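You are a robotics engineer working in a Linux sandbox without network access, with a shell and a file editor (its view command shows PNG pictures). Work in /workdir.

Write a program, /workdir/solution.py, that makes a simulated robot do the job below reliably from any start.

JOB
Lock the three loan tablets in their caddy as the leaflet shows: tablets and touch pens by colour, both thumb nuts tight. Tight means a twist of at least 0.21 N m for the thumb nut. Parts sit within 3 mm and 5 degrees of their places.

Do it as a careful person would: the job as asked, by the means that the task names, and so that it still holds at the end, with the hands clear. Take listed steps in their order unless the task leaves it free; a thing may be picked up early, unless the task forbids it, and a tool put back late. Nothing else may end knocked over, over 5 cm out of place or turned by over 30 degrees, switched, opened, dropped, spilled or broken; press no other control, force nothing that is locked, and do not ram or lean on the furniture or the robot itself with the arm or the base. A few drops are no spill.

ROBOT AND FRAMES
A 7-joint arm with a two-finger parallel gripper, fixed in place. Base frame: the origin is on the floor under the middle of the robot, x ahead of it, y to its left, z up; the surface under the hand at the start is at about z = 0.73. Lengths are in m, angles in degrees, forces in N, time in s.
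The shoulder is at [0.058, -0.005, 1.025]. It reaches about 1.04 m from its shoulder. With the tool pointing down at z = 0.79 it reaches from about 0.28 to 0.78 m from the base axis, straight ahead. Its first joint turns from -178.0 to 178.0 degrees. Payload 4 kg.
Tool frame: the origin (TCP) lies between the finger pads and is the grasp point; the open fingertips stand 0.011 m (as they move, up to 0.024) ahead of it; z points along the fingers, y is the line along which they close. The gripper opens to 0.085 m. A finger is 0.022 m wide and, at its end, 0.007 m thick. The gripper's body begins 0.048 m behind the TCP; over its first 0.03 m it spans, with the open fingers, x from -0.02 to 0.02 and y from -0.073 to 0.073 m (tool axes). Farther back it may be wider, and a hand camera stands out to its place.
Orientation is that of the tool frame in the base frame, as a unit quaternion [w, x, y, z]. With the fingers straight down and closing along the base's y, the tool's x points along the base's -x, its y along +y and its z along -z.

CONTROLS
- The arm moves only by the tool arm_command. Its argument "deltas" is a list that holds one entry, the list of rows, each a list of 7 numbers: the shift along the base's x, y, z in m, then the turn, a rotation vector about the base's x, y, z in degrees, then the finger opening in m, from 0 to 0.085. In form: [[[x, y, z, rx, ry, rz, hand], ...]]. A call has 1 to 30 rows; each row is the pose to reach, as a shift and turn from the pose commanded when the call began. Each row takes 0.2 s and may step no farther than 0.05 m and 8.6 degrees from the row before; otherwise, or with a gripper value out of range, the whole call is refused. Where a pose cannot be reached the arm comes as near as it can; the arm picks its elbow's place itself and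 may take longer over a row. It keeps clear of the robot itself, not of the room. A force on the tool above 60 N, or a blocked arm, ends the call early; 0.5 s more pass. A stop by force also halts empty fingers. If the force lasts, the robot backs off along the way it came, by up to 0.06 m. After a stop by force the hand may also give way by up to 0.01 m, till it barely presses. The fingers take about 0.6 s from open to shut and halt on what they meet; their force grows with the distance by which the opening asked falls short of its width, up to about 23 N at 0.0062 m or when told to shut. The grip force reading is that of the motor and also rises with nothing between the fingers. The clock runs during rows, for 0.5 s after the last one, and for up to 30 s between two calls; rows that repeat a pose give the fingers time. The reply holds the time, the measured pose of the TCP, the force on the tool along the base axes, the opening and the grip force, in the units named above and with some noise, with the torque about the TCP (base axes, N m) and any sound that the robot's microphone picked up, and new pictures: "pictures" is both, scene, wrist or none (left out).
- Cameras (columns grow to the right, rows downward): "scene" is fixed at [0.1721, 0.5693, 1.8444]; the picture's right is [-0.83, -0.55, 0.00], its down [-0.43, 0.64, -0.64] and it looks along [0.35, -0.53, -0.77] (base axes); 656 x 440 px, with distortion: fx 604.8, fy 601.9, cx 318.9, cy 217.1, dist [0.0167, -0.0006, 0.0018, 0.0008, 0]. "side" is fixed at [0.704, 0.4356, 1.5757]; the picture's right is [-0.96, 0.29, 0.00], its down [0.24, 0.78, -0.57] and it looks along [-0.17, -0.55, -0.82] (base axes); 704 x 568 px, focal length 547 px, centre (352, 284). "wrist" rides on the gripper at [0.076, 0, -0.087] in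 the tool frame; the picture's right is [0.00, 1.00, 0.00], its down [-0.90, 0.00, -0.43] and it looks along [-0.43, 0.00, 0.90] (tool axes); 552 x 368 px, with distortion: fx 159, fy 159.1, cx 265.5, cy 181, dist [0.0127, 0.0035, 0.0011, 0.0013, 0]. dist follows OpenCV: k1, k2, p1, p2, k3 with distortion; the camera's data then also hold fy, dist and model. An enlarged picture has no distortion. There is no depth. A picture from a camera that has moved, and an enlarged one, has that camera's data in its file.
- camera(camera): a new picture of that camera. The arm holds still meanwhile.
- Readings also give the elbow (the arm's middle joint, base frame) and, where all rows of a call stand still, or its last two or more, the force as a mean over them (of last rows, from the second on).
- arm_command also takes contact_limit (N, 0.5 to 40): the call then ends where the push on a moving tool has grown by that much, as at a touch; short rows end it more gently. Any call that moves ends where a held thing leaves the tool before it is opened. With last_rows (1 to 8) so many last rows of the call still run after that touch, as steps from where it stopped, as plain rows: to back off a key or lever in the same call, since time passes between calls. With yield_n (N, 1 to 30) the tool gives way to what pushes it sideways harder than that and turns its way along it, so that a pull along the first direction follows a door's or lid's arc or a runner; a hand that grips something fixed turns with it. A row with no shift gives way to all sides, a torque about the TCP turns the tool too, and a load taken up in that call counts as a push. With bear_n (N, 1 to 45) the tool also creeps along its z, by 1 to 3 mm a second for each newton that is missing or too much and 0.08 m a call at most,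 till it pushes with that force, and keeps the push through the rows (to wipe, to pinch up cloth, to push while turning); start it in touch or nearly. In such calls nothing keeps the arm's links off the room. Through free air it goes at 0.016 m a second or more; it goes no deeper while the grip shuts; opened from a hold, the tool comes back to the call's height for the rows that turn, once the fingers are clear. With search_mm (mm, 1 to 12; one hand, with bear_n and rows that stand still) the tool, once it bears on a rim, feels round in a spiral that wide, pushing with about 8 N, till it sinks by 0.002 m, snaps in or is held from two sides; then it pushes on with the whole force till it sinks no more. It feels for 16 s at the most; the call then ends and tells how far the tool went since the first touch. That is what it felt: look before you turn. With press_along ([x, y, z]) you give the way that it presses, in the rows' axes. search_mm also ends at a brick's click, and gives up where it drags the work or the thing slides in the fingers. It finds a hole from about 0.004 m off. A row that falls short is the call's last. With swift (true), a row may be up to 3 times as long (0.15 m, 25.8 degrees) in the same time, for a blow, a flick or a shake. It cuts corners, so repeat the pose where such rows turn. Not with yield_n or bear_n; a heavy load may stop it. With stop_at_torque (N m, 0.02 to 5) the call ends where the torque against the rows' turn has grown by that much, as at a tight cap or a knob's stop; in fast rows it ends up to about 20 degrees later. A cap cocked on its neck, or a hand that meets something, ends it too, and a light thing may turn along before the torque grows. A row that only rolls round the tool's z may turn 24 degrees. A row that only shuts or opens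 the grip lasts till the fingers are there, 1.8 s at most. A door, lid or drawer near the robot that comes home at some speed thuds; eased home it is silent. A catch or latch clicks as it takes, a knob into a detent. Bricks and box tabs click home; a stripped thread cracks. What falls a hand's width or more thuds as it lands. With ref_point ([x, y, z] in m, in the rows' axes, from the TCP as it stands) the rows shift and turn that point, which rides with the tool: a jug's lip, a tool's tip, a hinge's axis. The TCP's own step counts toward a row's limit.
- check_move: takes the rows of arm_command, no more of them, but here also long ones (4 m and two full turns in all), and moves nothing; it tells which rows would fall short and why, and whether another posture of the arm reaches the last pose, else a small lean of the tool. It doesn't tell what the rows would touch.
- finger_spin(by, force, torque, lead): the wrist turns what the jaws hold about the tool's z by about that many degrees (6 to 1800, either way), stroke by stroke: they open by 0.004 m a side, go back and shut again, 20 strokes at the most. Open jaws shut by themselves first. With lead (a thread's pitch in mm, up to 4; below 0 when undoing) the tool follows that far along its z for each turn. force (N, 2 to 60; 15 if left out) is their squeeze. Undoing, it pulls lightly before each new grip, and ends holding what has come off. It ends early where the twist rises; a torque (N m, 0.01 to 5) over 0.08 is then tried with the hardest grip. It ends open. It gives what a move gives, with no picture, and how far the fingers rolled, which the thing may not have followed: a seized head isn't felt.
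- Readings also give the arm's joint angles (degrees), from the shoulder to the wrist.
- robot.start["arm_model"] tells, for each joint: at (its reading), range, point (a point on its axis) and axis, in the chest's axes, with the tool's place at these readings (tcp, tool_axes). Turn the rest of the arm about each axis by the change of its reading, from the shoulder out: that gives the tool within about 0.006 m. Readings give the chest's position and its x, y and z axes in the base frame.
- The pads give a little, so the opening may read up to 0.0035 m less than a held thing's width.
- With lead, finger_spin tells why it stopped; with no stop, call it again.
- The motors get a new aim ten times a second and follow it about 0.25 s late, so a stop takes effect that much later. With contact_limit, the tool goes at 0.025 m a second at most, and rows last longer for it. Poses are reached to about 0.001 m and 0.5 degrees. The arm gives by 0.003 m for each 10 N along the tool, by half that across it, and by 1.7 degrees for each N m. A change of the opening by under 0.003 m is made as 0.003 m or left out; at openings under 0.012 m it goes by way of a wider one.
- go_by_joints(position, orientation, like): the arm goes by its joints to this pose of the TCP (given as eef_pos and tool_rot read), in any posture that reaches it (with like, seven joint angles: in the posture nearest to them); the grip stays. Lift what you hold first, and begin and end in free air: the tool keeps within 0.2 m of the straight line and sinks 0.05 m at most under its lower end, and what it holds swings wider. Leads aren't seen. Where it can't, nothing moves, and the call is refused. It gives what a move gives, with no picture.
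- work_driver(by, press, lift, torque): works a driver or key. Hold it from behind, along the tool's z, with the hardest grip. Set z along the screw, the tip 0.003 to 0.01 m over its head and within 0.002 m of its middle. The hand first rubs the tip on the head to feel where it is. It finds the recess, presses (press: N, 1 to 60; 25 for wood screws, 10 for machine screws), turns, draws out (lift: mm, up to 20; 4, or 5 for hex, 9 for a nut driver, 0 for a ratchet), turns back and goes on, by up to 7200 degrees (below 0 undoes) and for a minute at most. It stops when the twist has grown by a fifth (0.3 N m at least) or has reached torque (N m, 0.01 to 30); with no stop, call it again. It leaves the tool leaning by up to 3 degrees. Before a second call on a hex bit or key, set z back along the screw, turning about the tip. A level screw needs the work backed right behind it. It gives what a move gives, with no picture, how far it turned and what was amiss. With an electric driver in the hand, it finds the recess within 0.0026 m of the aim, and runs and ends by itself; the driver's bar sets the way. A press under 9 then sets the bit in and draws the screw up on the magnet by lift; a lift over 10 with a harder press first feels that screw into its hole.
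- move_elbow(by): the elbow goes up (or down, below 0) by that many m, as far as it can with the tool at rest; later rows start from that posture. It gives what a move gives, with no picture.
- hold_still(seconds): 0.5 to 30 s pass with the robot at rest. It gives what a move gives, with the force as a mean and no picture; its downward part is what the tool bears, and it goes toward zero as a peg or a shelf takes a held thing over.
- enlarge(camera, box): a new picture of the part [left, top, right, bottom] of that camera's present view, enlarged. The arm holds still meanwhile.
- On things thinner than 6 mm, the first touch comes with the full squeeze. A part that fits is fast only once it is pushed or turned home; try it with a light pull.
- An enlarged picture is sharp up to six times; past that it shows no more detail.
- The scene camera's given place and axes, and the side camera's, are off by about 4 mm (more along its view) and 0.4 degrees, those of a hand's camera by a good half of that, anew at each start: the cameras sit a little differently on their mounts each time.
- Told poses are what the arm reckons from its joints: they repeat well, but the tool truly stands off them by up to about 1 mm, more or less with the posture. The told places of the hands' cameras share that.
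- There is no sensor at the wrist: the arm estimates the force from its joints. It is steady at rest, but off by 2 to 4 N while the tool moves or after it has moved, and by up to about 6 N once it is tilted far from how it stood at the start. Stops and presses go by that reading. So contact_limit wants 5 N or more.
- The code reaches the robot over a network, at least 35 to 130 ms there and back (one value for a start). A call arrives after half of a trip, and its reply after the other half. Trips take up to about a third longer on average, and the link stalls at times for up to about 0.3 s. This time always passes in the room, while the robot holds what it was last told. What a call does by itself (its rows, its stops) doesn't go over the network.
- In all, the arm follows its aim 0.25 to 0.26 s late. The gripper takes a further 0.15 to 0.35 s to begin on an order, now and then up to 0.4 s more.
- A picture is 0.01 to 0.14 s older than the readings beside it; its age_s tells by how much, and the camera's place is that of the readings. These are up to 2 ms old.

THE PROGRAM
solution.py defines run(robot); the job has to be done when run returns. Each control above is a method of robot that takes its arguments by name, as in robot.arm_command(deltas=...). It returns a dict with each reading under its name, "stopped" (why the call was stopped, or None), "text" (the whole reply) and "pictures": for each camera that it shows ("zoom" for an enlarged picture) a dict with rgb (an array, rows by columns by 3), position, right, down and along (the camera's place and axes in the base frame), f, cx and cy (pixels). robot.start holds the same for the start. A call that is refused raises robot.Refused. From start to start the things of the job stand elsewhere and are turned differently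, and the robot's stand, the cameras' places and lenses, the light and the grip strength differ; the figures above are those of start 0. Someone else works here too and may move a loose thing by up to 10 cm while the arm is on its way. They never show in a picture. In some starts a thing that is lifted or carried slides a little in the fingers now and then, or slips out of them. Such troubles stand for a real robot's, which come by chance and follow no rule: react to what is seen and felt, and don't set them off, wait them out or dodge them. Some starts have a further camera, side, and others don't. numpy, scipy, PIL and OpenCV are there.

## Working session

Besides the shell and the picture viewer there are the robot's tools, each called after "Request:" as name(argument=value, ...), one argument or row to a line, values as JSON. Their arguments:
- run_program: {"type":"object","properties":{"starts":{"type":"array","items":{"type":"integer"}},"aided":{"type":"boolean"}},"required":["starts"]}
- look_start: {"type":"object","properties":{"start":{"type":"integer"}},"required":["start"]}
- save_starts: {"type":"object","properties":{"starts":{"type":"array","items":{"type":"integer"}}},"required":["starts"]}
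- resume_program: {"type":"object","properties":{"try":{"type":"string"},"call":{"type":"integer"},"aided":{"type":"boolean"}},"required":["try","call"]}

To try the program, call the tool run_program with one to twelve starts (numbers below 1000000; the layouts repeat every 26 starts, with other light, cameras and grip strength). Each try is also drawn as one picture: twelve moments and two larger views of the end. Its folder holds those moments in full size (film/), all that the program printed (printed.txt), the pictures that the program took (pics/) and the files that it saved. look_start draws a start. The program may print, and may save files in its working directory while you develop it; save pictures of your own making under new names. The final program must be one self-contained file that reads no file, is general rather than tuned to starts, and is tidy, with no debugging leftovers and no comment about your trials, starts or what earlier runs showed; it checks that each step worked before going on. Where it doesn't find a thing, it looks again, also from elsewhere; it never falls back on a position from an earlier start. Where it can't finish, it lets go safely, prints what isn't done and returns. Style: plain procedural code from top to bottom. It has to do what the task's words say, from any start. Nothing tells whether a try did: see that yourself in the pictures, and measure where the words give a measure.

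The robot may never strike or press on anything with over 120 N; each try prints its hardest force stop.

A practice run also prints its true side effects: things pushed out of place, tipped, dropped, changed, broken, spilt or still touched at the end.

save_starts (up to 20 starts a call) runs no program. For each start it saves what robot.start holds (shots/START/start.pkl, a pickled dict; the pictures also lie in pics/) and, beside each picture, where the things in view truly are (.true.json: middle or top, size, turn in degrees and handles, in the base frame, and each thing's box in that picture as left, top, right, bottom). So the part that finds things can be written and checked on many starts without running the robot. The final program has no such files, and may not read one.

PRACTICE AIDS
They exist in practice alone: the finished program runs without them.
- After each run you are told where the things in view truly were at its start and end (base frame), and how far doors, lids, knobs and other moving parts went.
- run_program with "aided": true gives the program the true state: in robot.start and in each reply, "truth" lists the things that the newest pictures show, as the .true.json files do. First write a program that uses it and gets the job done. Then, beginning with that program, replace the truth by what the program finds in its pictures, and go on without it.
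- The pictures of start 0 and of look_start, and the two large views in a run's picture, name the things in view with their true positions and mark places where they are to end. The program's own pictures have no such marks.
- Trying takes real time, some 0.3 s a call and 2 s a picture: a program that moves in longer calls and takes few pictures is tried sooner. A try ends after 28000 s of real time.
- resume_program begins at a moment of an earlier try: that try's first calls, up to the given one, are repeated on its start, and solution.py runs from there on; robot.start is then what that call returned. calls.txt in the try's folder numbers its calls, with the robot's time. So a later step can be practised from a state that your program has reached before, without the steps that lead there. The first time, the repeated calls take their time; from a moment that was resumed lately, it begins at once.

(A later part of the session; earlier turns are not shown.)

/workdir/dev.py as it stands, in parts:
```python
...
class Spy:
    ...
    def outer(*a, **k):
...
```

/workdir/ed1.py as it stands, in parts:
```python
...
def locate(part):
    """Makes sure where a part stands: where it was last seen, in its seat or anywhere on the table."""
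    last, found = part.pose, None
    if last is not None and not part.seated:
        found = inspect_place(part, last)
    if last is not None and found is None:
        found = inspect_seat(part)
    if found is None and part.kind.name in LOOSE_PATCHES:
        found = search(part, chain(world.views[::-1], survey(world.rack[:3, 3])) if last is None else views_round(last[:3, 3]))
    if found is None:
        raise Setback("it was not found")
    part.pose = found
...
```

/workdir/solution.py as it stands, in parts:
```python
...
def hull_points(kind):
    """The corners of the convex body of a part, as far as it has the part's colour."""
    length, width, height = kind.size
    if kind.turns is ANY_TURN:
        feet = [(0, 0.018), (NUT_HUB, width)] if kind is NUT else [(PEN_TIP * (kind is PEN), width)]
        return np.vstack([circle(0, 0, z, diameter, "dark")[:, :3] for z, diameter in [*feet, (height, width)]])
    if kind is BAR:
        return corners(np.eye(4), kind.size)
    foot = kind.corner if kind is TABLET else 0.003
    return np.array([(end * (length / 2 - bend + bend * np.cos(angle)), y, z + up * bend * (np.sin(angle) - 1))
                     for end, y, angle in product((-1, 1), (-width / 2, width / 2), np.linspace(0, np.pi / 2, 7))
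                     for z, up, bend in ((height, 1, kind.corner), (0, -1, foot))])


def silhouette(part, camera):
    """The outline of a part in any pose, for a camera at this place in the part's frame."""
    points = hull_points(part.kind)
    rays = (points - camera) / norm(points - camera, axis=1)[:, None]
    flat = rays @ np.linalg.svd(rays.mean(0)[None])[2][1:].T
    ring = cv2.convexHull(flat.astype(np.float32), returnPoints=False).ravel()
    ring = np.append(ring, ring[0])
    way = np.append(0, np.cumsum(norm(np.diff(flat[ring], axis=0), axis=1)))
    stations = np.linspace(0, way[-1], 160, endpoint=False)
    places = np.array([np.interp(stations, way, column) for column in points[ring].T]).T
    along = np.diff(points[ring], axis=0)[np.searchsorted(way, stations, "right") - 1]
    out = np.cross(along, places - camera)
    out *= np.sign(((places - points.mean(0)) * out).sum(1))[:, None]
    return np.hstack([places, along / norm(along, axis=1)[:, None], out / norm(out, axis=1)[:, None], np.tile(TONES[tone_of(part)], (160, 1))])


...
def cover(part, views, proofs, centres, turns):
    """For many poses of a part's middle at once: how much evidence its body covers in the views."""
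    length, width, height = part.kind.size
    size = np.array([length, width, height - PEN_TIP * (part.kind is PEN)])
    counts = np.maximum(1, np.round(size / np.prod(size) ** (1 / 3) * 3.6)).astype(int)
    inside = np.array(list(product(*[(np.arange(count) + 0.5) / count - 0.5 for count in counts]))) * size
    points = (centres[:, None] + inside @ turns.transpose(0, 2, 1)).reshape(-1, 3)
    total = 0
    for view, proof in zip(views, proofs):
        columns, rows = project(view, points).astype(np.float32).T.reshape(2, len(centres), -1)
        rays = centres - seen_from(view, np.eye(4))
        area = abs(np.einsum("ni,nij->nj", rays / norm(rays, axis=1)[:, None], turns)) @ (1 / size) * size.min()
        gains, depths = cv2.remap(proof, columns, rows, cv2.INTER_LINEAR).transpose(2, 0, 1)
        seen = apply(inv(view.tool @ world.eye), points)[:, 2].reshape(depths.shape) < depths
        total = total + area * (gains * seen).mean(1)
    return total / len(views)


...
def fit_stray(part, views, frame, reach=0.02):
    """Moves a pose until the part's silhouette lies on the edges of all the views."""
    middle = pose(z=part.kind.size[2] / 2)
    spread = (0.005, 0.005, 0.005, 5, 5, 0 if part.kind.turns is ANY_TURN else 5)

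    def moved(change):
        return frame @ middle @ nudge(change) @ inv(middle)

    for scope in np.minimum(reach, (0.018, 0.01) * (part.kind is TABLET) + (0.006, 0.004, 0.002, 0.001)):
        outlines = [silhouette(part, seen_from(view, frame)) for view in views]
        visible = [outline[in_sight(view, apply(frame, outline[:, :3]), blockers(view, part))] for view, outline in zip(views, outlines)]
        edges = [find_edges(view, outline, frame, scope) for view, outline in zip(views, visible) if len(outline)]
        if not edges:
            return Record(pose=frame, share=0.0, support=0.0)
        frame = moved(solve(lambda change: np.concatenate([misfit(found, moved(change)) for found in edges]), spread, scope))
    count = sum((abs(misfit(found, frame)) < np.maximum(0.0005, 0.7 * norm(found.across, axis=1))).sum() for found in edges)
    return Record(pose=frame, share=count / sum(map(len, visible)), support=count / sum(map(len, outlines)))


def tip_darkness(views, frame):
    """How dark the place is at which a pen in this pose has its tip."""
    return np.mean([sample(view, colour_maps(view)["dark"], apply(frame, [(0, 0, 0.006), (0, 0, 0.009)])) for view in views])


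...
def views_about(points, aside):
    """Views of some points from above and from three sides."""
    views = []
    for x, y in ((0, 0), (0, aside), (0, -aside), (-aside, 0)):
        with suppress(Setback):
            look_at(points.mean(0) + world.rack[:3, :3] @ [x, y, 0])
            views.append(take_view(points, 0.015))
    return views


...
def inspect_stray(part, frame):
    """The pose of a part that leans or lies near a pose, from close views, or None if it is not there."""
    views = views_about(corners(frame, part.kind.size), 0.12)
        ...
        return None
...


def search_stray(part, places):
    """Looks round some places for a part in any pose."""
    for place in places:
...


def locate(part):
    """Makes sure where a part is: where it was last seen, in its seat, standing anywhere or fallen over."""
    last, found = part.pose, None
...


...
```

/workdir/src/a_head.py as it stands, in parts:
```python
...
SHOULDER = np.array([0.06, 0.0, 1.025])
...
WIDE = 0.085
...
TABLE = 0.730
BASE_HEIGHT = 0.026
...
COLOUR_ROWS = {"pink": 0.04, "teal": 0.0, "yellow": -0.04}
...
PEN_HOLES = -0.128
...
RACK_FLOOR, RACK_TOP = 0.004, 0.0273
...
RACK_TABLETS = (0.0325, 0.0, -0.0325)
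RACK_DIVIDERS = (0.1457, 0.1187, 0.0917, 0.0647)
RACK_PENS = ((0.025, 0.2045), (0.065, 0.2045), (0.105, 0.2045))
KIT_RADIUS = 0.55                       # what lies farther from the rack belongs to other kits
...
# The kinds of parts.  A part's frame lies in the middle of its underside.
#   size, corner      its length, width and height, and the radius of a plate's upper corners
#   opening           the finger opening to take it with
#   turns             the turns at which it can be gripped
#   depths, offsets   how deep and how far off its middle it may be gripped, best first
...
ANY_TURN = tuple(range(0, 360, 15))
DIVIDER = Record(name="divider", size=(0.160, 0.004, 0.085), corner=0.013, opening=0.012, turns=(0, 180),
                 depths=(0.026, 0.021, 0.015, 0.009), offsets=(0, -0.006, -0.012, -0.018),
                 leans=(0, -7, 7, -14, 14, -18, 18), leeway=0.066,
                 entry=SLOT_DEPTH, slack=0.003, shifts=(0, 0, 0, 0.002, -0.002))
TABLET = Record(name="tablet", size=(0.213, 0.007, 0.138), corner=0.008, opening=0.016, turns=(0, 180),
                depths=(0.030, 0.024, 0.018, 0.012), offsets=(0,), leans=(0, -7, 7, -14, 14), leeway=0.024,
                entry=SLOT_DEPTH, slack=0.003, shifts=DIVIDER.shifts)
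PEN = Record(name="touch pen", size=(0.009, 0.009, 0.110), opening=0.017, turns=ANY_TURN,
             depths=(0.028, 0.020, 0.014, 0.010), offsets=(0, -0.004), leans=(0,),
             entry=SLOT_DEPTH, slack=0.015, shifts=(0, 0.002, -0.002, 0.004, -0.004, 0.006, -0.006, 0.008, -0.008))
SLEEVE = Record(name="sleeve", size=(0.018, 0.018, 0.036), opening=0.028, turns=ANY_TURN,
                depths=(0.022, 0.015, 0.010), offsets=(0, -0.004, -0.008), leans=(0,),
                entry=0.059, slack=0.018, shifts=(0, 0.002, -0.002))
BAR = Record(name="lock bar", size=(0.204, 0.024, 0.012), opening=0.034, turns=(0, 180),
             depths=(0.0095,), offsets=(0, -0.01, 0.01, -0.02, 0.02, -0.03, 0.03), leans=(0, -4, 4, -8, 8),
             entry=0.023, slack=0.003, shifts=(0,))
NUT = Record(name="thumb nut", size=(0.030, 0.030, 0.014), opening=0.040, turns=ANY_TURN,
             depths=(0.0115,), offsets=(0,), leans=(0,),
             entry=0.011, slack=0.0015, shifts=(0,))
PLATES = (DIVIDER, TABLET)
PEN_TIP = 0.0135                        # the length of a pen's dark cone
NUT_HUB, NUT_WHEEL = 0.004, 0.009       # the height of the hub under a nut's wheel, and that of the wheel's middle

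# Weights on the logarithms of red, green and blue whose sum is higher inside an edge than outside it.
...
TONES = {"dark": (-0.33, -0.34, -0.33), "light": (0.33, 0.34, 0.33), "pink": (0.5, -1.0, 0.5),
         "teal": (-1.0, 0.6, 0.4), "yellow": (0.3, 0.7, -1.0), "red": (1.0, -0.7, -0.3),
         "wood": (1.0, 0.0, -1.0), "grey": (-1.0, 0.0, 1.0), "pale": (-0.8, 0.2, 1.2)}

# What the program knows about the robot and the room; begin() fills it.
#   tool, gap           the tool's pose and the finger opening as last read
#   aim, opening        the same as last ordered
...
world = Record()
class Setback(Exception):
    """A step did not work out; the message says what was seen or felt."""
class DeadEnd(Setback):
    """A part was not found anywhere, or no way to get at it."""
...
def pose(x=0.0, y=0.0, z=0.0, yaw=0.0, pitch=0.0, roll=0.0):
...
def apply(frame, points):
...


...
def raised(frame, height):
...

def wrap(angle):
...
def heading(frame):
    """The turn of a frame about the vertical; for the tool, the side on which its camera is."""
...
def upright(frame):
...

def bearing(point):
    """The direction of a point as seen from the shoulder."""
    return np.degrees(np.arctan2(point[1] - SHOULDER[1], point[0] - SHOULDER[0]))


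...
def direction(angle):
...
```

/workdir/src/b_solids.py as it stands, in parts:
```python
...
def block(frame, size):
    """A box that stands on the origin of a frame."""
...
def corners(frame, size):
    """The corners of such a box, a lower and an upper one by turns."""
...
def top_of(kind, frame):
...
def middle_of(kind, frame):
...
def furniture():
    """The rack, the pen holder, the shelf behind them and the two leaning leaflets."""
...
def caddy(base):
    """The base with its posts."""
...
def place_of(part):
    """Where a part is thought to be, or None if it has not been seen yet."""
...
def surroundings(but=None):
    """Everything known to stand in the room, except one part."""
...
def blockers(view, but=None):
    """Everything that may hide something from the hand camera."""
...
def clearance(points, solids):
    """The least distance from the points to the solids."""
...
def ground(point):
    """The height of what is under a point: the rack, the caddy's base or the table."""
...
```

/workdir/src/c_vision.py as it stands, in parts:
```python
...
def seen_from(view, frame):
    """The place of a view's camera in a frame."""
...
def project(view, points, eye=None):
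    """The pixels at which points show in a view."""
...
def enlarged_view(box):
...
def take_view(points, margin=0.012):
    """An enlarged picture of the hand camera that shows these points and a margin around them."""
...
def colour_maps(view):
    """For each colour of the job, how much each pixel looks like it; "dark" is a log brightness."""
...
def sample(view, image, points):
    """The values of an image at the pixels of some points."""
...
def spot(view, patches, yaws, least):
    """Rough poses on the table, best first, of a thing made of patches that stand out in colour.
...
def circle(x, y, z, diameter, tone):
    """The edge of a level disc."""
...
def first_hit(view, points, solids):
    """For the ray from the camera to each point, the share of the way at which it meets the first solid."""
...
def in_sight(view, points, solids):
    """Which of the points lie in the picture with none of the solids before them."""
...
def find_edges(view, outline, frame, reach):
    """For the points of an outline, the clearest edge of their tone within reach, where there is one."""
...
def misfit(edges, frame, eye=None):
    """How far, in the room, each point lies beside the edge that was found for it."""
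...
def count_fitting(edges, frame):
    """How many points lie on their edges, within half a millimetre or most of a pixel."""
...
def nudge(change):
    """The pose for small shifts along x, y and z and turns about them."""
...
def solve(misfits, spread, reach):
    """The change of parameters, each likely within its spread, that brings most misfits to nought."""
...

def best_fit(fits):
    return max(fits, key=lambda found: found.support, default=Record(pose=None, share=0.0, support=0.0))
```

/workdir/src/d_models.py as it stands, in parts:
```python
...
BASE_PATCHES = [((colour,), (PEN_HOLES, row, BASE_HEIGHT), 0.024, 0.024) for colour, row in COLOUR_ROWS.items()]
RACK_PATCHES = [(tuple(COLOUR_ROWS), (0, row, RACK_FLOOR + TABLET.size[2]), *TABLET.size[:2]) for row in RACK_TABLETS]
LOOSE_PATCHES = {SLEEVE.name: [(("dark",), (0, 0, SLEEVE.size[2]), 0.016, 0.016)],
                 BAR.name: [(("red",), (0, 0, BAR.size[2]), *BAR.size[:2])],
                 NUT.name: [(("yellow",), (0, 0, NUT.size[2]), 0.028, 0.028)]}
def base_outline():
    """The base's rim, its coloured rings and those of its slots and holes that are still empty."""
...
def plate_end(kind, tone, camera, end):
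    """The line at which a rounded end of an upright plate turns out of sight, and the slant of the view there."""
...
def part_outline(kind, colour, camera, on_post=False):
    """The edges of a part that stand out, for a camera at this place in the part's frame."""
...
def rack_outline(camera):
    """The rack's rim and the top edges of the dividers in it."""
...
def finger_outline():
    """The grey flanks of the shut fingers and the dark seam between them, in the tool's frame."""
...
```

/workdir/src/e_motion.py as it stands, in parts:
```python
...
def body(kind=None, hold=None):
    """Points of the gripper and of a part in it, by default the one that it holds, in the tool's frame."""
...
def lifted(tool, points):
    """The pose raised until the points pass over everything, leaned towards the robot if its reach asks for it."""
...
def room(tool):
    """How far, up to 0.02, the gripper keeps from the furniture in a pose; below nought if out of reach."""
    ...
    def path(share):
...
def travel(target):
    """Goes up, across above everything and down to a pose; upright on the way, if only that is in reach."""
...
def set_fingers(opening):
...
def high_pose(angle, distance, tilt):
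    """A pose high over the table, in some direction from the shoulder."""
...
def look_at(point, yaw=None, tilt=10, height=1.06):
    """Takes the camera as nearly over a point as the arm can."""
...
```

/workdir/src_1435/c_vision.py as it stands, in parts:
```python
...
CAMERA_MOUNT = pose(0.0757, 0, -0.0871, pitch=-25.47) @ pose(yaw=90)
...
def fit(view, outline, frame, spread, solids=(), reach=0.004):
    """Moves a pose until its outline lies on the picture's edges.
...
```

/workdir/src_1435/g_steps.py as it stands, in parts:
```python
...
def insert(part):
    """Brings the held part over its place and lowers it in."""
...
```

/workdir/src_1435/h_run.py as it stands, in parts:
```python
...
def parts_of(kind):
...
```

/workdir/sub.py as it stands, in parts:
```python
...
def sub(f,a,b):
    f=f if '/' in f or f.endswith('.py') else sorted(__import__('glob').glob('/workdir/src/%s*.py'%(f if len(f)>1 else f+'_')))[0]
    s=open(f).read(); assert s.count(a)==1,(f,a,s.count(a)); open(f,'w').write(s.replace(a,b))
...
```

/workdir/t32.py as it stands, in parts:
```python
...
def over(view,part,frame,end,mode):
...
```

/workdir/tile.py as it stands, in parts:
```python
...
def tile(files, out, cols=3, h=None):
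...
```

```bash
cd /workdir && cat > src/f_find.py <<'EOF'
# ----------------------------------------------------------------------------------- finding things

def survey(point):
    """Views over the table from high up, beginning on the side of a point."""
    stations = [(angle, 0.42, 25, (127, 30, 403, 214)) for angle in (0, -40, 40, -75, 75)]
    stations += [(angle, 0.33, 5, (127, 30, 403, 214)) for angle in (0, -50, 50)]
    stations += [(angle, 0.6, 30, (127, 50, 403, 234)) for angle in (-15, 15, -45, 45, -70, 70)]
    stations.sort(key=lambda station: abs(station[0] - bearing(point)) + 700 * abs(station[1] - 0.42))
    for angle, distance, tilt, box in stations:
        if world.held is None:
            world.opening = WIDE
        tool = lifted(high_pose(angle, distance, tilt), body())
        if room(tool) >= 0.02:
            travel(tool)
            world.views.append(enlarged_view(box))
            yield world.views[-1]


def views_round(point):
    """A wide view from above a place where something has been, and then views from elsewhere."""
    look_at(point, height=1.12)
    yield take_view([*point[:2], world.table], 0.2)
    yield from survey(point)


def base_view(base):
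    return take_view(corners(base @ pose(-0.014), (0.264, 0.208, 0)))


def fit_base(view, base, reach, spread=(0.005, 0.005, 0.0005, 0, 0, 2)):
    """Fits the base near a pose; what is seated in it is taken to be there too, and to hide parts of it."""
    known, world.base = world.base, base
    found = fit(view, base_outline(), base, spread, blockers(view), reach)
    world.base = known
    return found


def spot_base(view):
    """The best fit of the base among the places where its three rings show in a row."""
    rings = np.vstack([circle(PEN_HOLES, row, 0, 0.024, colour) for colour, row in COLOUR_ROWS.items()])
    rough = [fit(view, rings, raised(frame, BASE_HEIGHT), (0.01, 0.01, 0, 0, 0, 5), reach=0.006).pose
             for frame in spot(view, BASE_PATCHES, range(0, 360, 5), 0.3)[:3]]
    frames = [frame @ pose(PEN_HOLES, yaw=yaw) @ pose(-PEN_HOLES) for frame in rough for yaw in (0, -2, 2)]
    return best_fit(fit_base(view, frame, 0.005, (0.005, 0.005, 0.003, 0, 0, 2)) for frame in frames)


def track_base(reach=0.004):
    """Takes the base's pose from a new picture; tells whether it was still about where it was thought."""
    found = fit_base(base_view(world.base), world.base, reach)
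    if found.share > 0.5 and found.support > 0.08:
        world.base = found.pose
        world.base[2, 3] = world.table + BASE_HEIGHT
    return found.share > 0.5


def find_base():
    """Looks for the base from more and more places, and checks a likely one from above."""
    last = world.base
    for view in survey(np.array([0.5, -0.1, TABLE])) if last is None else views_round(last[:3, 3]):
        found = spot_base(view)
        if found.share > 0.35:
            world.base = found.pose
            look_at(world.base[:3, 3], heading(world.base))
            if track_base(0.006):
                return
            world.base = last
    raise Setback("the caddy's base was not found")


def fit_fingers():
    """Shuts the fingers and fits their outline in a picture."""
    set_fingers(0.0)
    view = take_view(apply(world.tool, finger_outline()[:, :3]))
    spread = (0.003, 0.003, 0.003, 0.5, 0.5, 0.5)
    return best_fit(fit(view, finger_outline(), view.tool @ pose(x, y), spread, reach=0.003)
                    for x, y in product((0, -0.004, 0.004), (0, -0.003, 0.003)))


def calibrate():
    """Finds how the hand camera truly sits, from pictures of the base from all sides and of the fingers."""
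    sights = []
    for turn, tilt in ((0, 10), (70, 5), (0, 35), (-70, 5)):
        middle = apply(world.base, (-0.014, 0, 0))
        look_at(middle, bearing(middle) + turn, tilt)
        view = base_view(world.base)
        sights.append(best_fit(fit_base(view, world.base @ pose(x, y), 0.005, (0.005, 0.005, 0.005, 0.5, 0.5, 1))
                               for x, y in ((0, 0), (0.004, 0), (-0.004, 0), (0, 0.004), (0, -0.004))))
        if sights[-1].share < 0.6:
            raise Setback("the base is no longer where it was")
    fingers = fit_fingers()
    if fingers.share < 0.7:
        raise Setback("the fingers were not made out")
    base = pose(*world.base[:2, 3], TABLE + BASE_HEIGHT, heading(world.base))

    # The unknowns: the base's pose, the camera's pose and focal length, and for each picture of the base
    # how far the arm stood off its told pose.
    def eye(change):
        return CAMERA_MOUNT @ nudge(change[6:12]) @ np.diag([1, 1, 1 + change[12], 1])

    def misfits(change):
        return np.concatenate([2 * misfit(fingers.edges, fingers.edges.view.tool, eye(change))]
                              + [misfit(sight.edges, base @ nudge(change), nudge(off) @ eye(change)) / 3
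                                 for sight, off in zip(sights, change[13:].reshape(-1, 6))])

    spread = [0.01, 0.01, 0.0008, 0, 0, 2, 0.0022, 0.0022, 0.004, 0.25, 0.25, 0.25, 0.007]
    change = solve(misfits, spread + len(sights) * [0.0004, 0.0004, 0.0004, 0.08, 0.08, 0.08], 0.0008)
    world.eye, world.base = eye(change), base @ nudge(change)
    world.table = world.base[2, 3] - BASE_HEIGHT


def fit_part(view, part, frame, solids, reach=0.004, lengthwise=0.004):
    """Fits an upright part near a pose."""
    kind = part.kind
    cocked = kind is BAR and part.seated        # one end of it may hang on a post
    spread = (lengthwise * (kind is not TABLET), 0.004, 0.005 * cocked, 0, 3 * cocked, 2 * (kind not in ROUND))
    for scope in (0.008 if cocked else reach, 0.002):
        outline = part_outline(kind, part.colour, seen_from(view, frame), part.seated)
        found = fit(view, outline, frame, spread, solids, scope)
        frame = found.pose
    return found


def ridge(view, part, points, across):
    """The tone at some points of a plate's top edge, and by how much it there stands out from both sides."""
    def tones(aside):
        return np.log(sample(view, view.light, points + aside * across) + 0.01) @ TONES[part.colour or "light"]

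    asides = part.kind.size[1] / 2 + np.array([0.0015, 0.0035, 0.0055])
    sides = [np.min([tones(side * aside) for aside in asides], 0) for side in (-1, 1)]
    return tones(0), tones(0) - np.maximum(*sides)


def overhang(view, part, frame, end):
    """How far an end of a plate's top edge shows beyond its place in a pose."""
    shifts = np.arange(-0.02, 0.02, 0.00025)
    place = plate_end(part.kind, "light", seen_from(view, frame), end)[0][:, :3].mean(0)
    tone, contrast = ridge(view, part, apply(frame, place + np.outer(shifts, [end, 0, 0])), frame[:3, 1])
    likeness = contrast - RIDGE
    if part.kind is DIVIDER:        # it keeps its tone to the end, whereas a tablet's ends shine
        likeness = np.minimum(likeness, tone - np.median(tone[:20]) + 0.6)
    return shifts[np.cumsum(np.clip(likeness, -0.1, 0.1)).argmax()]


def plate_shows(view, part, frame):
    """Whether a plate's top edge stands out and ends where it should.  A tablet's may run on into its pen's ring."""
    length, _, height = part.kind.size
    top = apply(frame, [(x, 0, height) for x in np.linspace(-0.4, 0.4, 21) * length])
    _, contrast = ridge(view, part, top, frame[:3, 1])
    ends = np.array([overhang(view, part, frame, end) for end in (-1, 1)])
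    ends_fit = abs(ends + 0.001).max() < 0.004 if part.kind is DIVIDER else abs(ends.min() - 0.0005) < 0.005
    return np.median(contrast) > RIDGE and ends_fit


def fit_rack(view, frames):
    return best_fit(fit(view, rack_outline(seen_from(view, frame)), frame, (0.01, 0.01, 0, 0, 0, 3), reach=0.007)
                    for frame in frames)


def spot_rack(view):
    """The pose of the rack if it shows at a place where three coloured tablets stand side by side."""
    for frame in spot(view, RACK_PATCHES, range(0, 180, 4), 0.25)[:8]:
        outward = frame @ pose(yaw=0 if abs(wrap(heading(frame) - bearing(frame[:3, 3]))) < 90 else 180)
        found = fit_rack(view, [outward @ pose(x) for x in (0, -0.012, 0.012, -0.024, 0.024)])
        if found.support > 0.35:
            return found.pose
    return None


def mean_colour(view, points):
    return np.log(sample(view, view.light, points) + 0.002).mean(0)


def stock_rack(view):
    """Tells the dividers, tablets and pens in the rack apart; false if some are not there."""
    for part, row in zip(parts_of(DIVIDER), RACK_DIVIDERS):
        part.pose, part.home = (world.rack @ pose(0, slot, RACK_FLOOR) for slot in (row, RACK_DIVIDERS[0]))
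    for kind, place in [(TABLET, (0, row)) for row in RACK_TABLETS] + [(PEN, place) for place in RACK_PENS]:
        frame = world.rack @ pose(*place, RACK_FLOOR)
        length, width, height = kind.size
        top, face = (mean_colour(view, apply(frame, [(x * length, y, height - down) for x in (-0.2, 0, 0.2)]))
                     for y, down in ((0, 0.002), (width / 2, 0.02)))
        part = max(parts_of(kind), key=lambda part: top @ TONES[part.colour])
        if top @ TONES[part.colour] > 0.4:
            screen = kind is TABLET and face @ TONES[part.colour] < 0.25 * top @ TONES[part.colour]
            part.pose = part.home = frame @ pose(yaw=180 * screen)      # the screen is on a tablet's -y side
    return all(part.pose is not None for part in parts_of(TABLET) + parts_of(PEN))


def find_rack():
    """Looks for the rack in the views so far and in new ones, and checks a likely place from above."""
    for view in chain(world.views[::-1], survey(np.array([0.5, 0.1, TABLE]))):
        rough = spot_rack(view)
        if rough is not None:
            look_at(apply(rough, (0, 0.1, 0)), heading(rough), height=1.1)
            view = take_view(corners(rough @ pose(0, 0.08), (0.24, 0.27, 0.138)))
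            shifts = product(np.linspace(-0.03, 0.03, 7), (0, -0.008, 0.008))
            found = fit_rack(view, [rough @ pose(x, y) for x, y in shifts])
            if found.support > 0.45:
                world.rack = found.pose
                if stock_rack(view):
                    return
                world.rack = None
    raise Setback("the rack with the tablets was not found")


def spot_loose(view, part):
    """Fits of a loose part wherever its colour and size show, best first, leaving out known things and other kits."""
    kind, taken = part.kind, surroundings(part)
    frames = [frame for frame in spot(view, LOOSE_PATCHES[kind.name], range(0, 180, 4) if kind is BAR else (0,), 0.3)
              if norm((frame - world.rack)[:3, 3]) < KIT_RADIUS
              and clearance(middle_of(kind, frame)[None], taken) > 0.004]
    return ranked(fit_part(view, part, frame, [], 0.008 if kind is BAR else 0.005) for frame in frames[:25])


def inspect(part, frame):
    """The pose of a part as its top shows it near a place under the camera, or None if it is not there."""
    view = take_view(top_of(part.kind, frame), 0.02)
    solids = blockers(view, part)
    if part.kind in PLATES:
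        for aside, reach in ((0, 0.004), (0, 0.002), (0.003, 0.002), (-0.003, 0.002), (0.007, 0.004), (-0.007, 0.004)):
            found = fit_part(view, part, frame @ pose(0, aside), solids, reach)
            if found.share > 0.4 and plate_shows(view, part, found.pose):
                return found.pose
        return None
    found = fit_part(view, part, frame, solids)
    if found.share < 0.7:
        beside = [frame @ pose(*0.007 * direction(angle)) for angle in range(0, 360, 45)]
        found = best_fit([found, *(fit_part(view, part, place, solids) for place in beside)])
    if found.share < 0.7 and part.kind in LOOSE and not part.seated:
        found = best_fit([found, *spot_loose(view, part)])
    return found.pose if found.share > 0.6 else None


def inspect_place(part, frame):
    """Looks down on a place outside the caddy."""
    part.seated = False
    look_at(frame[:3, 3], None if part.kind in ROUND else heading(frame))
    return inspect(part, frame)


def inspect_seat(part):
    """Looks down on a part's seat; a pen from a little aside, so that its top stands out from its ring."""
    part.seated = True
    for _ in range(2):
        seat = world.base @ part.seat
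        look_at(apply(seat, (0.06 if part.kind is PEN else 0, 0, 0)), heading(world.base))
        if track_base():
            break
        find_base()
    seat = raised(world.base @ part.seat, max(0, part.rise))
    found = inspect(part, seat)
    part.seated = found is not None and found[2, 3] < seat[2, 3] + 0.0035
    return found


def search(part, views):
    """Looks for a loose part in some views and checks each likely place from above."""
    checked = []
    for view in views:
        for found in spot_loose(view, part)[:3]:
            if found.support > 0.52 and all(norm(found.pose[:3, 3] - place) > 0.015 for place in checked):
                checked.append(found.pose[:3, 3])
                confirmed = inspect_place(part, found.pose)
                if confirmed is not None:
                    return confirmed
    return None


EOF
cat > src/f_stray.py <<'EOF'
# ------------------------------------------------------------------------ finding a part that fell

def tone_of(part):
    return part.colour or part.kind.tone


def hull_points(kind):
    """The corners of the convex body of a part, as far as it has the part's colour."""
    length, width, height = kind.size
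    if kind in ROUND:
        feet = [(0, 0.018), (NUT_HUB, width)] if kind is NUT else [(PEN_TIP * (kind is PEN), width)]
        return np.vstack([circle(0, 0, z, diameter, "dark")[:, :3] for z, diameter in [*feet, (height, width)]])
    if kind is BAR:
        return corners(np.eye(4), kind.size)
    foot = kind.corner if kind is TABLET else 0.003
    return np.array([(end * (length / 2 - bend + bend * np.cos(angle)), y, z + up * bend * (np.sin(angle) - 1))
                     for end, y, angle in product((-1, 1), (-width / 2, width / 2), np.linspace(0, np.pi / 2, 7))
                     for z, up, bend in ((height, 1, kind.corner), (0, -1, foot))])


def silhouette(part, camera):
    """The outline of a part in any pose, for a camera at this place in the part's frame."""
    points = hull_points(part.kind)
    rays = unit(points - camera)
    flat = rays @ np.linalg.svd(rays.mean(0)[None])[2][1:].T
    ring = cv2.convexHull(flat.astype(np.float32), returnPoints=False).ravel()
    ring = np.append(ring, ring[0])
    way = np.append(0, np.cumsum(norm(np.diff(flat[ring], axis=0), axis=1)))
    stations = np.linspace(0, way[-1], 160, endpoint=False)
    places = np.array([np.interp(stations, way, column) for column in points[ring].T]).T
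    along = np.diff(points[ring], axis=0)[np.searchsorted(way, stations, "right") - 1]
    out = np.cross(along, places - camera)
    out *= np.sign(((places - points.mean(0)) * out).sum(1))[:, None]
    return np.hstack([places, unit(along), unit(out), np.tile(TONES[tone_of(part)], (len(places), 1))])


def likeness_to(part, view):
    """For each pixel, how much its colour speaks for a part (above nought) or against it."""
    red, green, blue = np.log(view.light + 0.002).transpose(2, 0, 1)
    if part.kind is DIVIDER:        # cooler than the table, not much darker, and grey
        table = green > np.median(green)
        cool = cv2.GaussianBlur(blue - red, (0, 0), 1.5)
        return np.minimum.reduce([(cool - np.median(cool[table]) - 0.14) / 0.2,
                                  (green - np.median(green[table]) + 0.9) / 0.4,
                                  (0.35 - abs(red - green - 0.1)) / 0.2])
    if part.kind is SLEEVE:
        return (np.median(green) - np.maximum(red, blue) - 1.2) / 0.6
    return colour_maps(view)[tone_of(part)] - 0.5


def depth_map(view, solids):
    """For each pixel, the depth at which it meets the first of some solids, or FAR."""
    height, width = view.light.shape[:2]
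    columns, rows = np.arange(1.5, width, 4), np.arange(1.5, height, 4)
    pixels = np.array([(column, row, 1) for row in rows for column in columns])
    depths = first_hit(view, apply(view.tool @ world.eye, pixels @ inv(view.lens).T), solids)
    depths = np.minimum(depths, FAR).reshape(len(rows), -1).astype(np.float32)
    return cv2.resize(cv2.erode(depths, np.ones((3, 3))), (width, height), interpolation=cv2.INTER_NEAREST)


def evidence(view, part):
    """For each pixel, how much it speaks for or against a part, and from what depth on known things hide it.

    Known parts of the same colour, the leaflets and the gripper speak neither way."""
    tall = [(frame, low, high) for frame, low, high in blockers(view, part)
            if apply(frame, np.atleast_2d(high))[:, 2].max() > TABLE + 0.04]
    alike = [block(place_of(other), other.kind.size) for other in world.parts
             if other is not part and place_of(other) is not None and tone_of(other) == tone_of(part)]
    gain = np.clip(likeness_to(part, view), -0.5, 0.5).astype(np.float32, order="C")
    gain[depth_map(view, [*alike, *furniture()[3:], tall[-1]]) < FAR] = 0
    if part.kind is TABLET:         # its screen shows as a dark field in a coloured frame
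        borders, _ = cv2.findContours((gain > 0.1).astype(np.uint8), cv2.RETR_EXTERNAL, cv2.CHAIN_APPROX_SIMPLE)
        for border in borders:
            cv2.fillConvexPoly(gain, cv2.convexHull(border), 0.5)
    return np.dstack([gain, depth_map(view, tall)])


def cover(part, views, proofs, centres, turns):
    """For many poses of a part's middle at once: how much evidence its body covers in the views."""
    length, width, height = part.kind.size
    size = np.array([length, width, height - PEN_TIP * (part.kind is PEN)])
    counts = np.maximum(1, np.round(size / np.prod(size) ** (1 / 3) * 3.6)).astype(int)
    inside = np.array(list(product(*[(np.arange(count) + 0.5) / count - 0.5 for count in counts]))) * size
    points = (centres[:, None] + inside @ turns.transpose(0, 2, 1)).reshape(-1, 3)
    total = 0
    for view, proof in zip(views, proofs):
        columns, rows = project(view, points).astype(np.float32).T.reshape(2, len(centres), -1)
        rays = unit(centres - seen_from(view, np.eye(4)))
        area = abs(np.einsum("ni,nij->nj", rays, turns)) @ (1 / size) * size.min()
        gains, depths = cv2.remap(proof, columns, rows, cv2.INTER_LINEAR).transpose(2, 0, 1)
        seen = apply(inv(view.tool @ world.eye), points)[:, 2].reshape(depths.shape) < depths
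        total = total + area * (gains * seen).mean(1)
    return total / len(views)


def guess_pose(part, views, proofs, view, pixel):
    """The pose of a part's middle that best explains a patch of colour round a pixel, by random search."""
    random, count = np.random.default_rng(0), 600
    camera = view.tool @ world.eye
    ray = camera[:3, :3] @ inv(view.lens) @ [*pixel, 1]
    centres = camera[:3, 3] + np.outer((world.table + random.uniform(0, 0.09, count) - camera[2, 3]) / ray[2], ray)
    turns = Rotation.random(count, random).as_matrix()
    for scatter in np.geomspace(1, 0.04, 24):
        best = np.argsort(-cover(part, views, proofs, centres, turns))[:count // 10]
        centres, turns = np.repeat(centres[best], 10, 0), np.repeat(turns[best], 10, 0)
        steps = scatter * random.normal(size=(count, 6)) * (np.arange(count) % 10 > 0)[:, None]
        centres = centres + steps[:, :3] * 0.08 * max(part.kind.size)
        turns = Rotation.from_rotvec(steps[:, 3:] * 0.3).as_matrix() @ turns
        centres[:, 2] = np.maximum(centres[:, 2], world.table + abs(turns[:, 2]) @ part.kind.size / 2 - 0.006)
    frame = pose(*centres[0])
    frame[:3, :3] = turns[0]
    return frame


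def fit_stray(part, views, frame, reach=0.02):
    """Moves a pose until the part's silhouette lies on the edges of all the views."""
    middle = pose(z=part.kind.size[2] / 2)
    spread = (0.005, 0.005, 0.005, 5, 5, 0 if part.kind in ROUND else 5)

    def moved(change):
        return frame @ middle @ nudge(change) @ inv(middle)

    def misfits(change):
        return np.concatenate([misfit(found, moved(change)) for found in edges])

    for scope in np.minimum(reach, (0.018, 0.01) * (part.kind is TABLET) + (0.006, 0.004, 0.002, 0.001)):
        outlines = [silhouette(part, seen_from(view, frame)) for view in views]
        visible = [outline[in_sight(view, apply(frame, outline[:, :3]), blockers(view, part))]
                   for view, outline in zip(views, outlines)]
        edges = [find_edges(view, outline, frame, scope) for view, outline in zip(views, visible) if len(outline)]
        if not edges:
            return Record(pose=frame, share=0.0, support=0.0)
        frame = moved(solve(misfits, spread, scope))
    count = sum(count_fitting(found, frame) for found in edges)
    return Record(pose=frame, share=count / sum(map(len, visible)), support=count / sum(map(len, outlines)))


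def tip_darkness(views, frame):
    """How dark the place is at which a pen in this pose has its tip."""
    tip = apply(frame, [(0, 0, 0.006), (0, 0, 0.009)])
    return np.mean([sample(view, colour_maps(view)["dark"], tip) for view in views])


def spot_stray(part, views):
    """Fits of a part in any pose to patches of its colour and size that are not accounted for, best first."""
    proofs = [evidence(view, part) for view in views]
    to_foot = pose(z=-(part.kind.size[2] + PEN_TIP * (part.kind is PEN)) / 2)
    fits = []
    for view, proof in zip(views, proofs):
        patches = cv2.morphologyEx((proof[..., 0] > 0.1).astype(np.uint8), cv2.MORPH_OPEN, np.ones((3, 3)))
        _, _, stats, pixels = cv2.connectedComponentsWithStats(patches)
        area = np.prod(np.sort(part.kind.size)[1:] * view.lens[0, 0] / 0.32)
        for index in np.argsort(abs(np.log(stats[1:, cv2.CC_STAT_AREA] / area)))[:3] + 1:
            middle = guess_pose(part, views, proofs, view, pixels[index])
            both = [fit_stray(part, views, middle @ pose(roll=roll) @ to_foot) for roll in (0, 180)]
            if part.kind is PEN:
                fits.append(max(both, key=lambda found: tip_darkness(views, found.pose)))
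            else:
                fits.append(best_fit(both))
    return ranked(fits)


def views_about(points, aside):
    """Views of some points from above and from three sides."""
    views = []
    for x, y in ((0, 0), (0, aside), (0, -aside), (-aside, 0)):
        with suppress(Setback):
            look_at(points.mean(0) + world.rack[:3, :3] @ [x, y, 0])
            views.append(take_view(points, 0.015))
    return views


def settle(kind, frame):
    """Takes out of a fitted pose what cannot be seen or cannot be.

    That is a round part's roll, which of two like ends is the top, and a slight lean on a flat face."""
    middle, axis = middle_of(kind, frame), frame[:3, 2]
    if kind is BAR and abs(axis[2]) > 0.99:
        return pose(*middle[:2], ground(middle), heading(frame))
    if kind in (SLEEVE, NUT) and abs(axis[2]) > 0.8:
        hub_up = kind is NUT and apply(frame, (0, 0, NUT_WHEEL))[2] < ground(middle) + kind.size[2] / 2
        return pose(*middle[:2], ground(middle) + hub_up * kind.size[2], roll=hub_up * 180)
    if kind not in ROUND:
        return frame
    if axis[2] < -0.5 or kind is SLEEVE and axis @ (SHOULDER - middle) < 0:
        axis = -axis
    return pose(*middle, azimuth(axis), np.degrees(np.arccos(axis[2]))) @ pose(z=-kind.size[2] / 2)


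def right_way_round(part, views, frame):
    """The true one of the four poses in which a tablet has the same shape.

    Its ends point as they did before, and its top is up or, if it lies flat, its coloured back is on the y side."""
    middle, before = frame @ pose(z=TABLET.size[2] / 2), part.pose if part.fell is None else part.fell
    middle = middle @ pose(yaw=180 * (middle[:3, 0] @ before[:3, 0] < 0))
    points = apply(middle, list(product((-0.07, 0, 0.07), (0,), (-0.04, 0, 0.04))))
    back = sum(sample(view, likeness_to(part, view), points) @ in_sight(view, points, blockers(view, part))
               * seen_from(view, middle)[1] for view in views)
    right = middle[2, 2] > 0 if abs(middle[2, 2]) > 0.7 else back > 0
    return middle @ pose(roll=0 if right else 180) @ pose(z=-TABLET.size[2] / 2)


def inspect_stray(part, frame):
    """The pose of a part that leans or lies near a pose, from close views, or None if it is not there."""
    views = views_about(corners(frame, part.kind.size), 0.12)
    found = fit_stray(part, views, fit_stray(part, views, settle(part.kind, frame)).pose, 0.002)
    if found.share < 0.55 or found.support < 0.3:
        return None
    return right_way_round(part, views, found.pose) if part.kind is TABLET else settle(part.kind, found.pose)


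def search_stray(part, places):
    """Looks round some places for a part in any pose."""
    for place in places:
        views = views_about(corners(pose(*place[:2], world.table), (0.33, 0.33, 0.1)), 0.17)
        for rough in spot_stray(part, views)[:2]:
            found = inspect_stray(part, rough.pose) if rough.support > 0.18 else None
            if found is not None:
                return found
    return None


def locate(part):
    """Makes sure where a part is: where it was last seen, in its seat, standing anywhere or fallen over."""
    last, found = part.pose, None
    if last is not None and not part.seated:
        found = inspect_place(part, last) if upright(last) else inspect_stray(part, last)
    if last is not None and found is None:
        found = inspect_seat(part)
    if found is None and part.kind in LOOSE:
        views = chain(world.views[::-1], survey(world.rack[:3, 3])) if last is None else views_round(last[:3, 3])
        found = search(part, views)
    if found is not None and part.fell is not None and upright(found):
        closer = inspect_stray(part, found)     # only views from aside tell whether it leans or has turned over
        if closer is None and part.kind in PLATES:
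            closer = search_stray(part, [found[:3, 3]])
        if closer is not None and not (part.seated and upright(closer)):
            found, part.seated = closer, False
    if found is None:
        origin = apply(world.rack, (-0.05, 0.15, 0)) if last is None else last[:3, 3]
        middle = origin if part.fell is None else part.fell[:3, 3]
        around = [middle + 0.22 * direction(bearing(middle) + angle) for angle in (180, 90, 270, 135, 225)]
        found = search_stray(part, [middle, origin, world.base[:3, 3], *around])
    if found is None:
        raise DeadEnd("it was not found")
    part.pose = found
    if upright(found) and norm((found - world.base @ part.seat)[:3, 3]) < 0.004:
        part.seated = True


EOF
cat > /tmp/tidy2.py <<'EOF'
import sys; sys.path.insert(0,'/workdir')
from sub import *
sub('a_','''#   size, corner      its length, width and height, and the radius of a plate's upper corners
''','''#   size, corner      its length, width and height, and the radius of a plate's upper corners
#   tone              its colour, if all of the kind have the same
''')
sub('a_','''size=(0.160, 0.004, 0.085), corner=0.013, opening''','''size=(0.160, 0.004, 0.085), corner=0.013, tone="pale", opening''')
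sub('a_','''size=(0.018, 0.018, 0.036), opening''','''size=(0.018, 0.018, 0.036), tone="dark", opening''')
sub('a_','''size=(0.204, 0.024, 0.012), opening''','''size=(0.204, 0.024, 0.012), tone="red", opening''')
sub('a_','''size=(0.030, 0.030, 0.014), opening''','''size=(0.030, 0.030, 0.014), tone="yellow", opening''')
sub('a_','''PLATES = (DIVIDER, TABLET)
''','''PLATES = (DIVIDER, TABLET)
ROUND = (PEN, SLEEVE, NUT)
LOOSE = (SLEEVE, BAR, NUT)              # these lie about on the table; the others stand in the rack
''')
sub('a_','''"pale": (-0.8, 0.2, 1.2)}
''','''"pale": (-0.8, 0.2, 1.2)}
RIDGE = 0.19                            # the least by which a plate's top edge stands out in its tone
FAR = 9.0                               # a depth beyond everything in the room
''')
sub('a_','''def bearing(point):
    """The direction of a point as seen from the shoulder."""
    return np.degrees(np.arctan2(point[1] - SHOULDER[1], point[0] - SHOULDER[0]))
''','''def unit(vectors):
    return vectors / norm(vectors, axis=-1, keepdims=True)


def azimuth(vector):
    return np.degrees(np.arctan2(vector[1], vector[0]))


def bearing(point):
    """The direction of a point as seen from the shoulder."""
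    return azimuth(point[:2] - SHOULDER[:2])
''')
sub('c_','''def best_fit(fits):
''','''def ranked(fits):
    return sorted(fits, key=lambda found: -found.support)


def best_fit(fits):
''')
EOF
python3 /tmp/tidy2.py; for f in src/[a-f]_*.py; do awk -v f=$(basename $f) 'length($0)>120{print f":"NR": "$0}' $f; done
```

```text
(no output)
```

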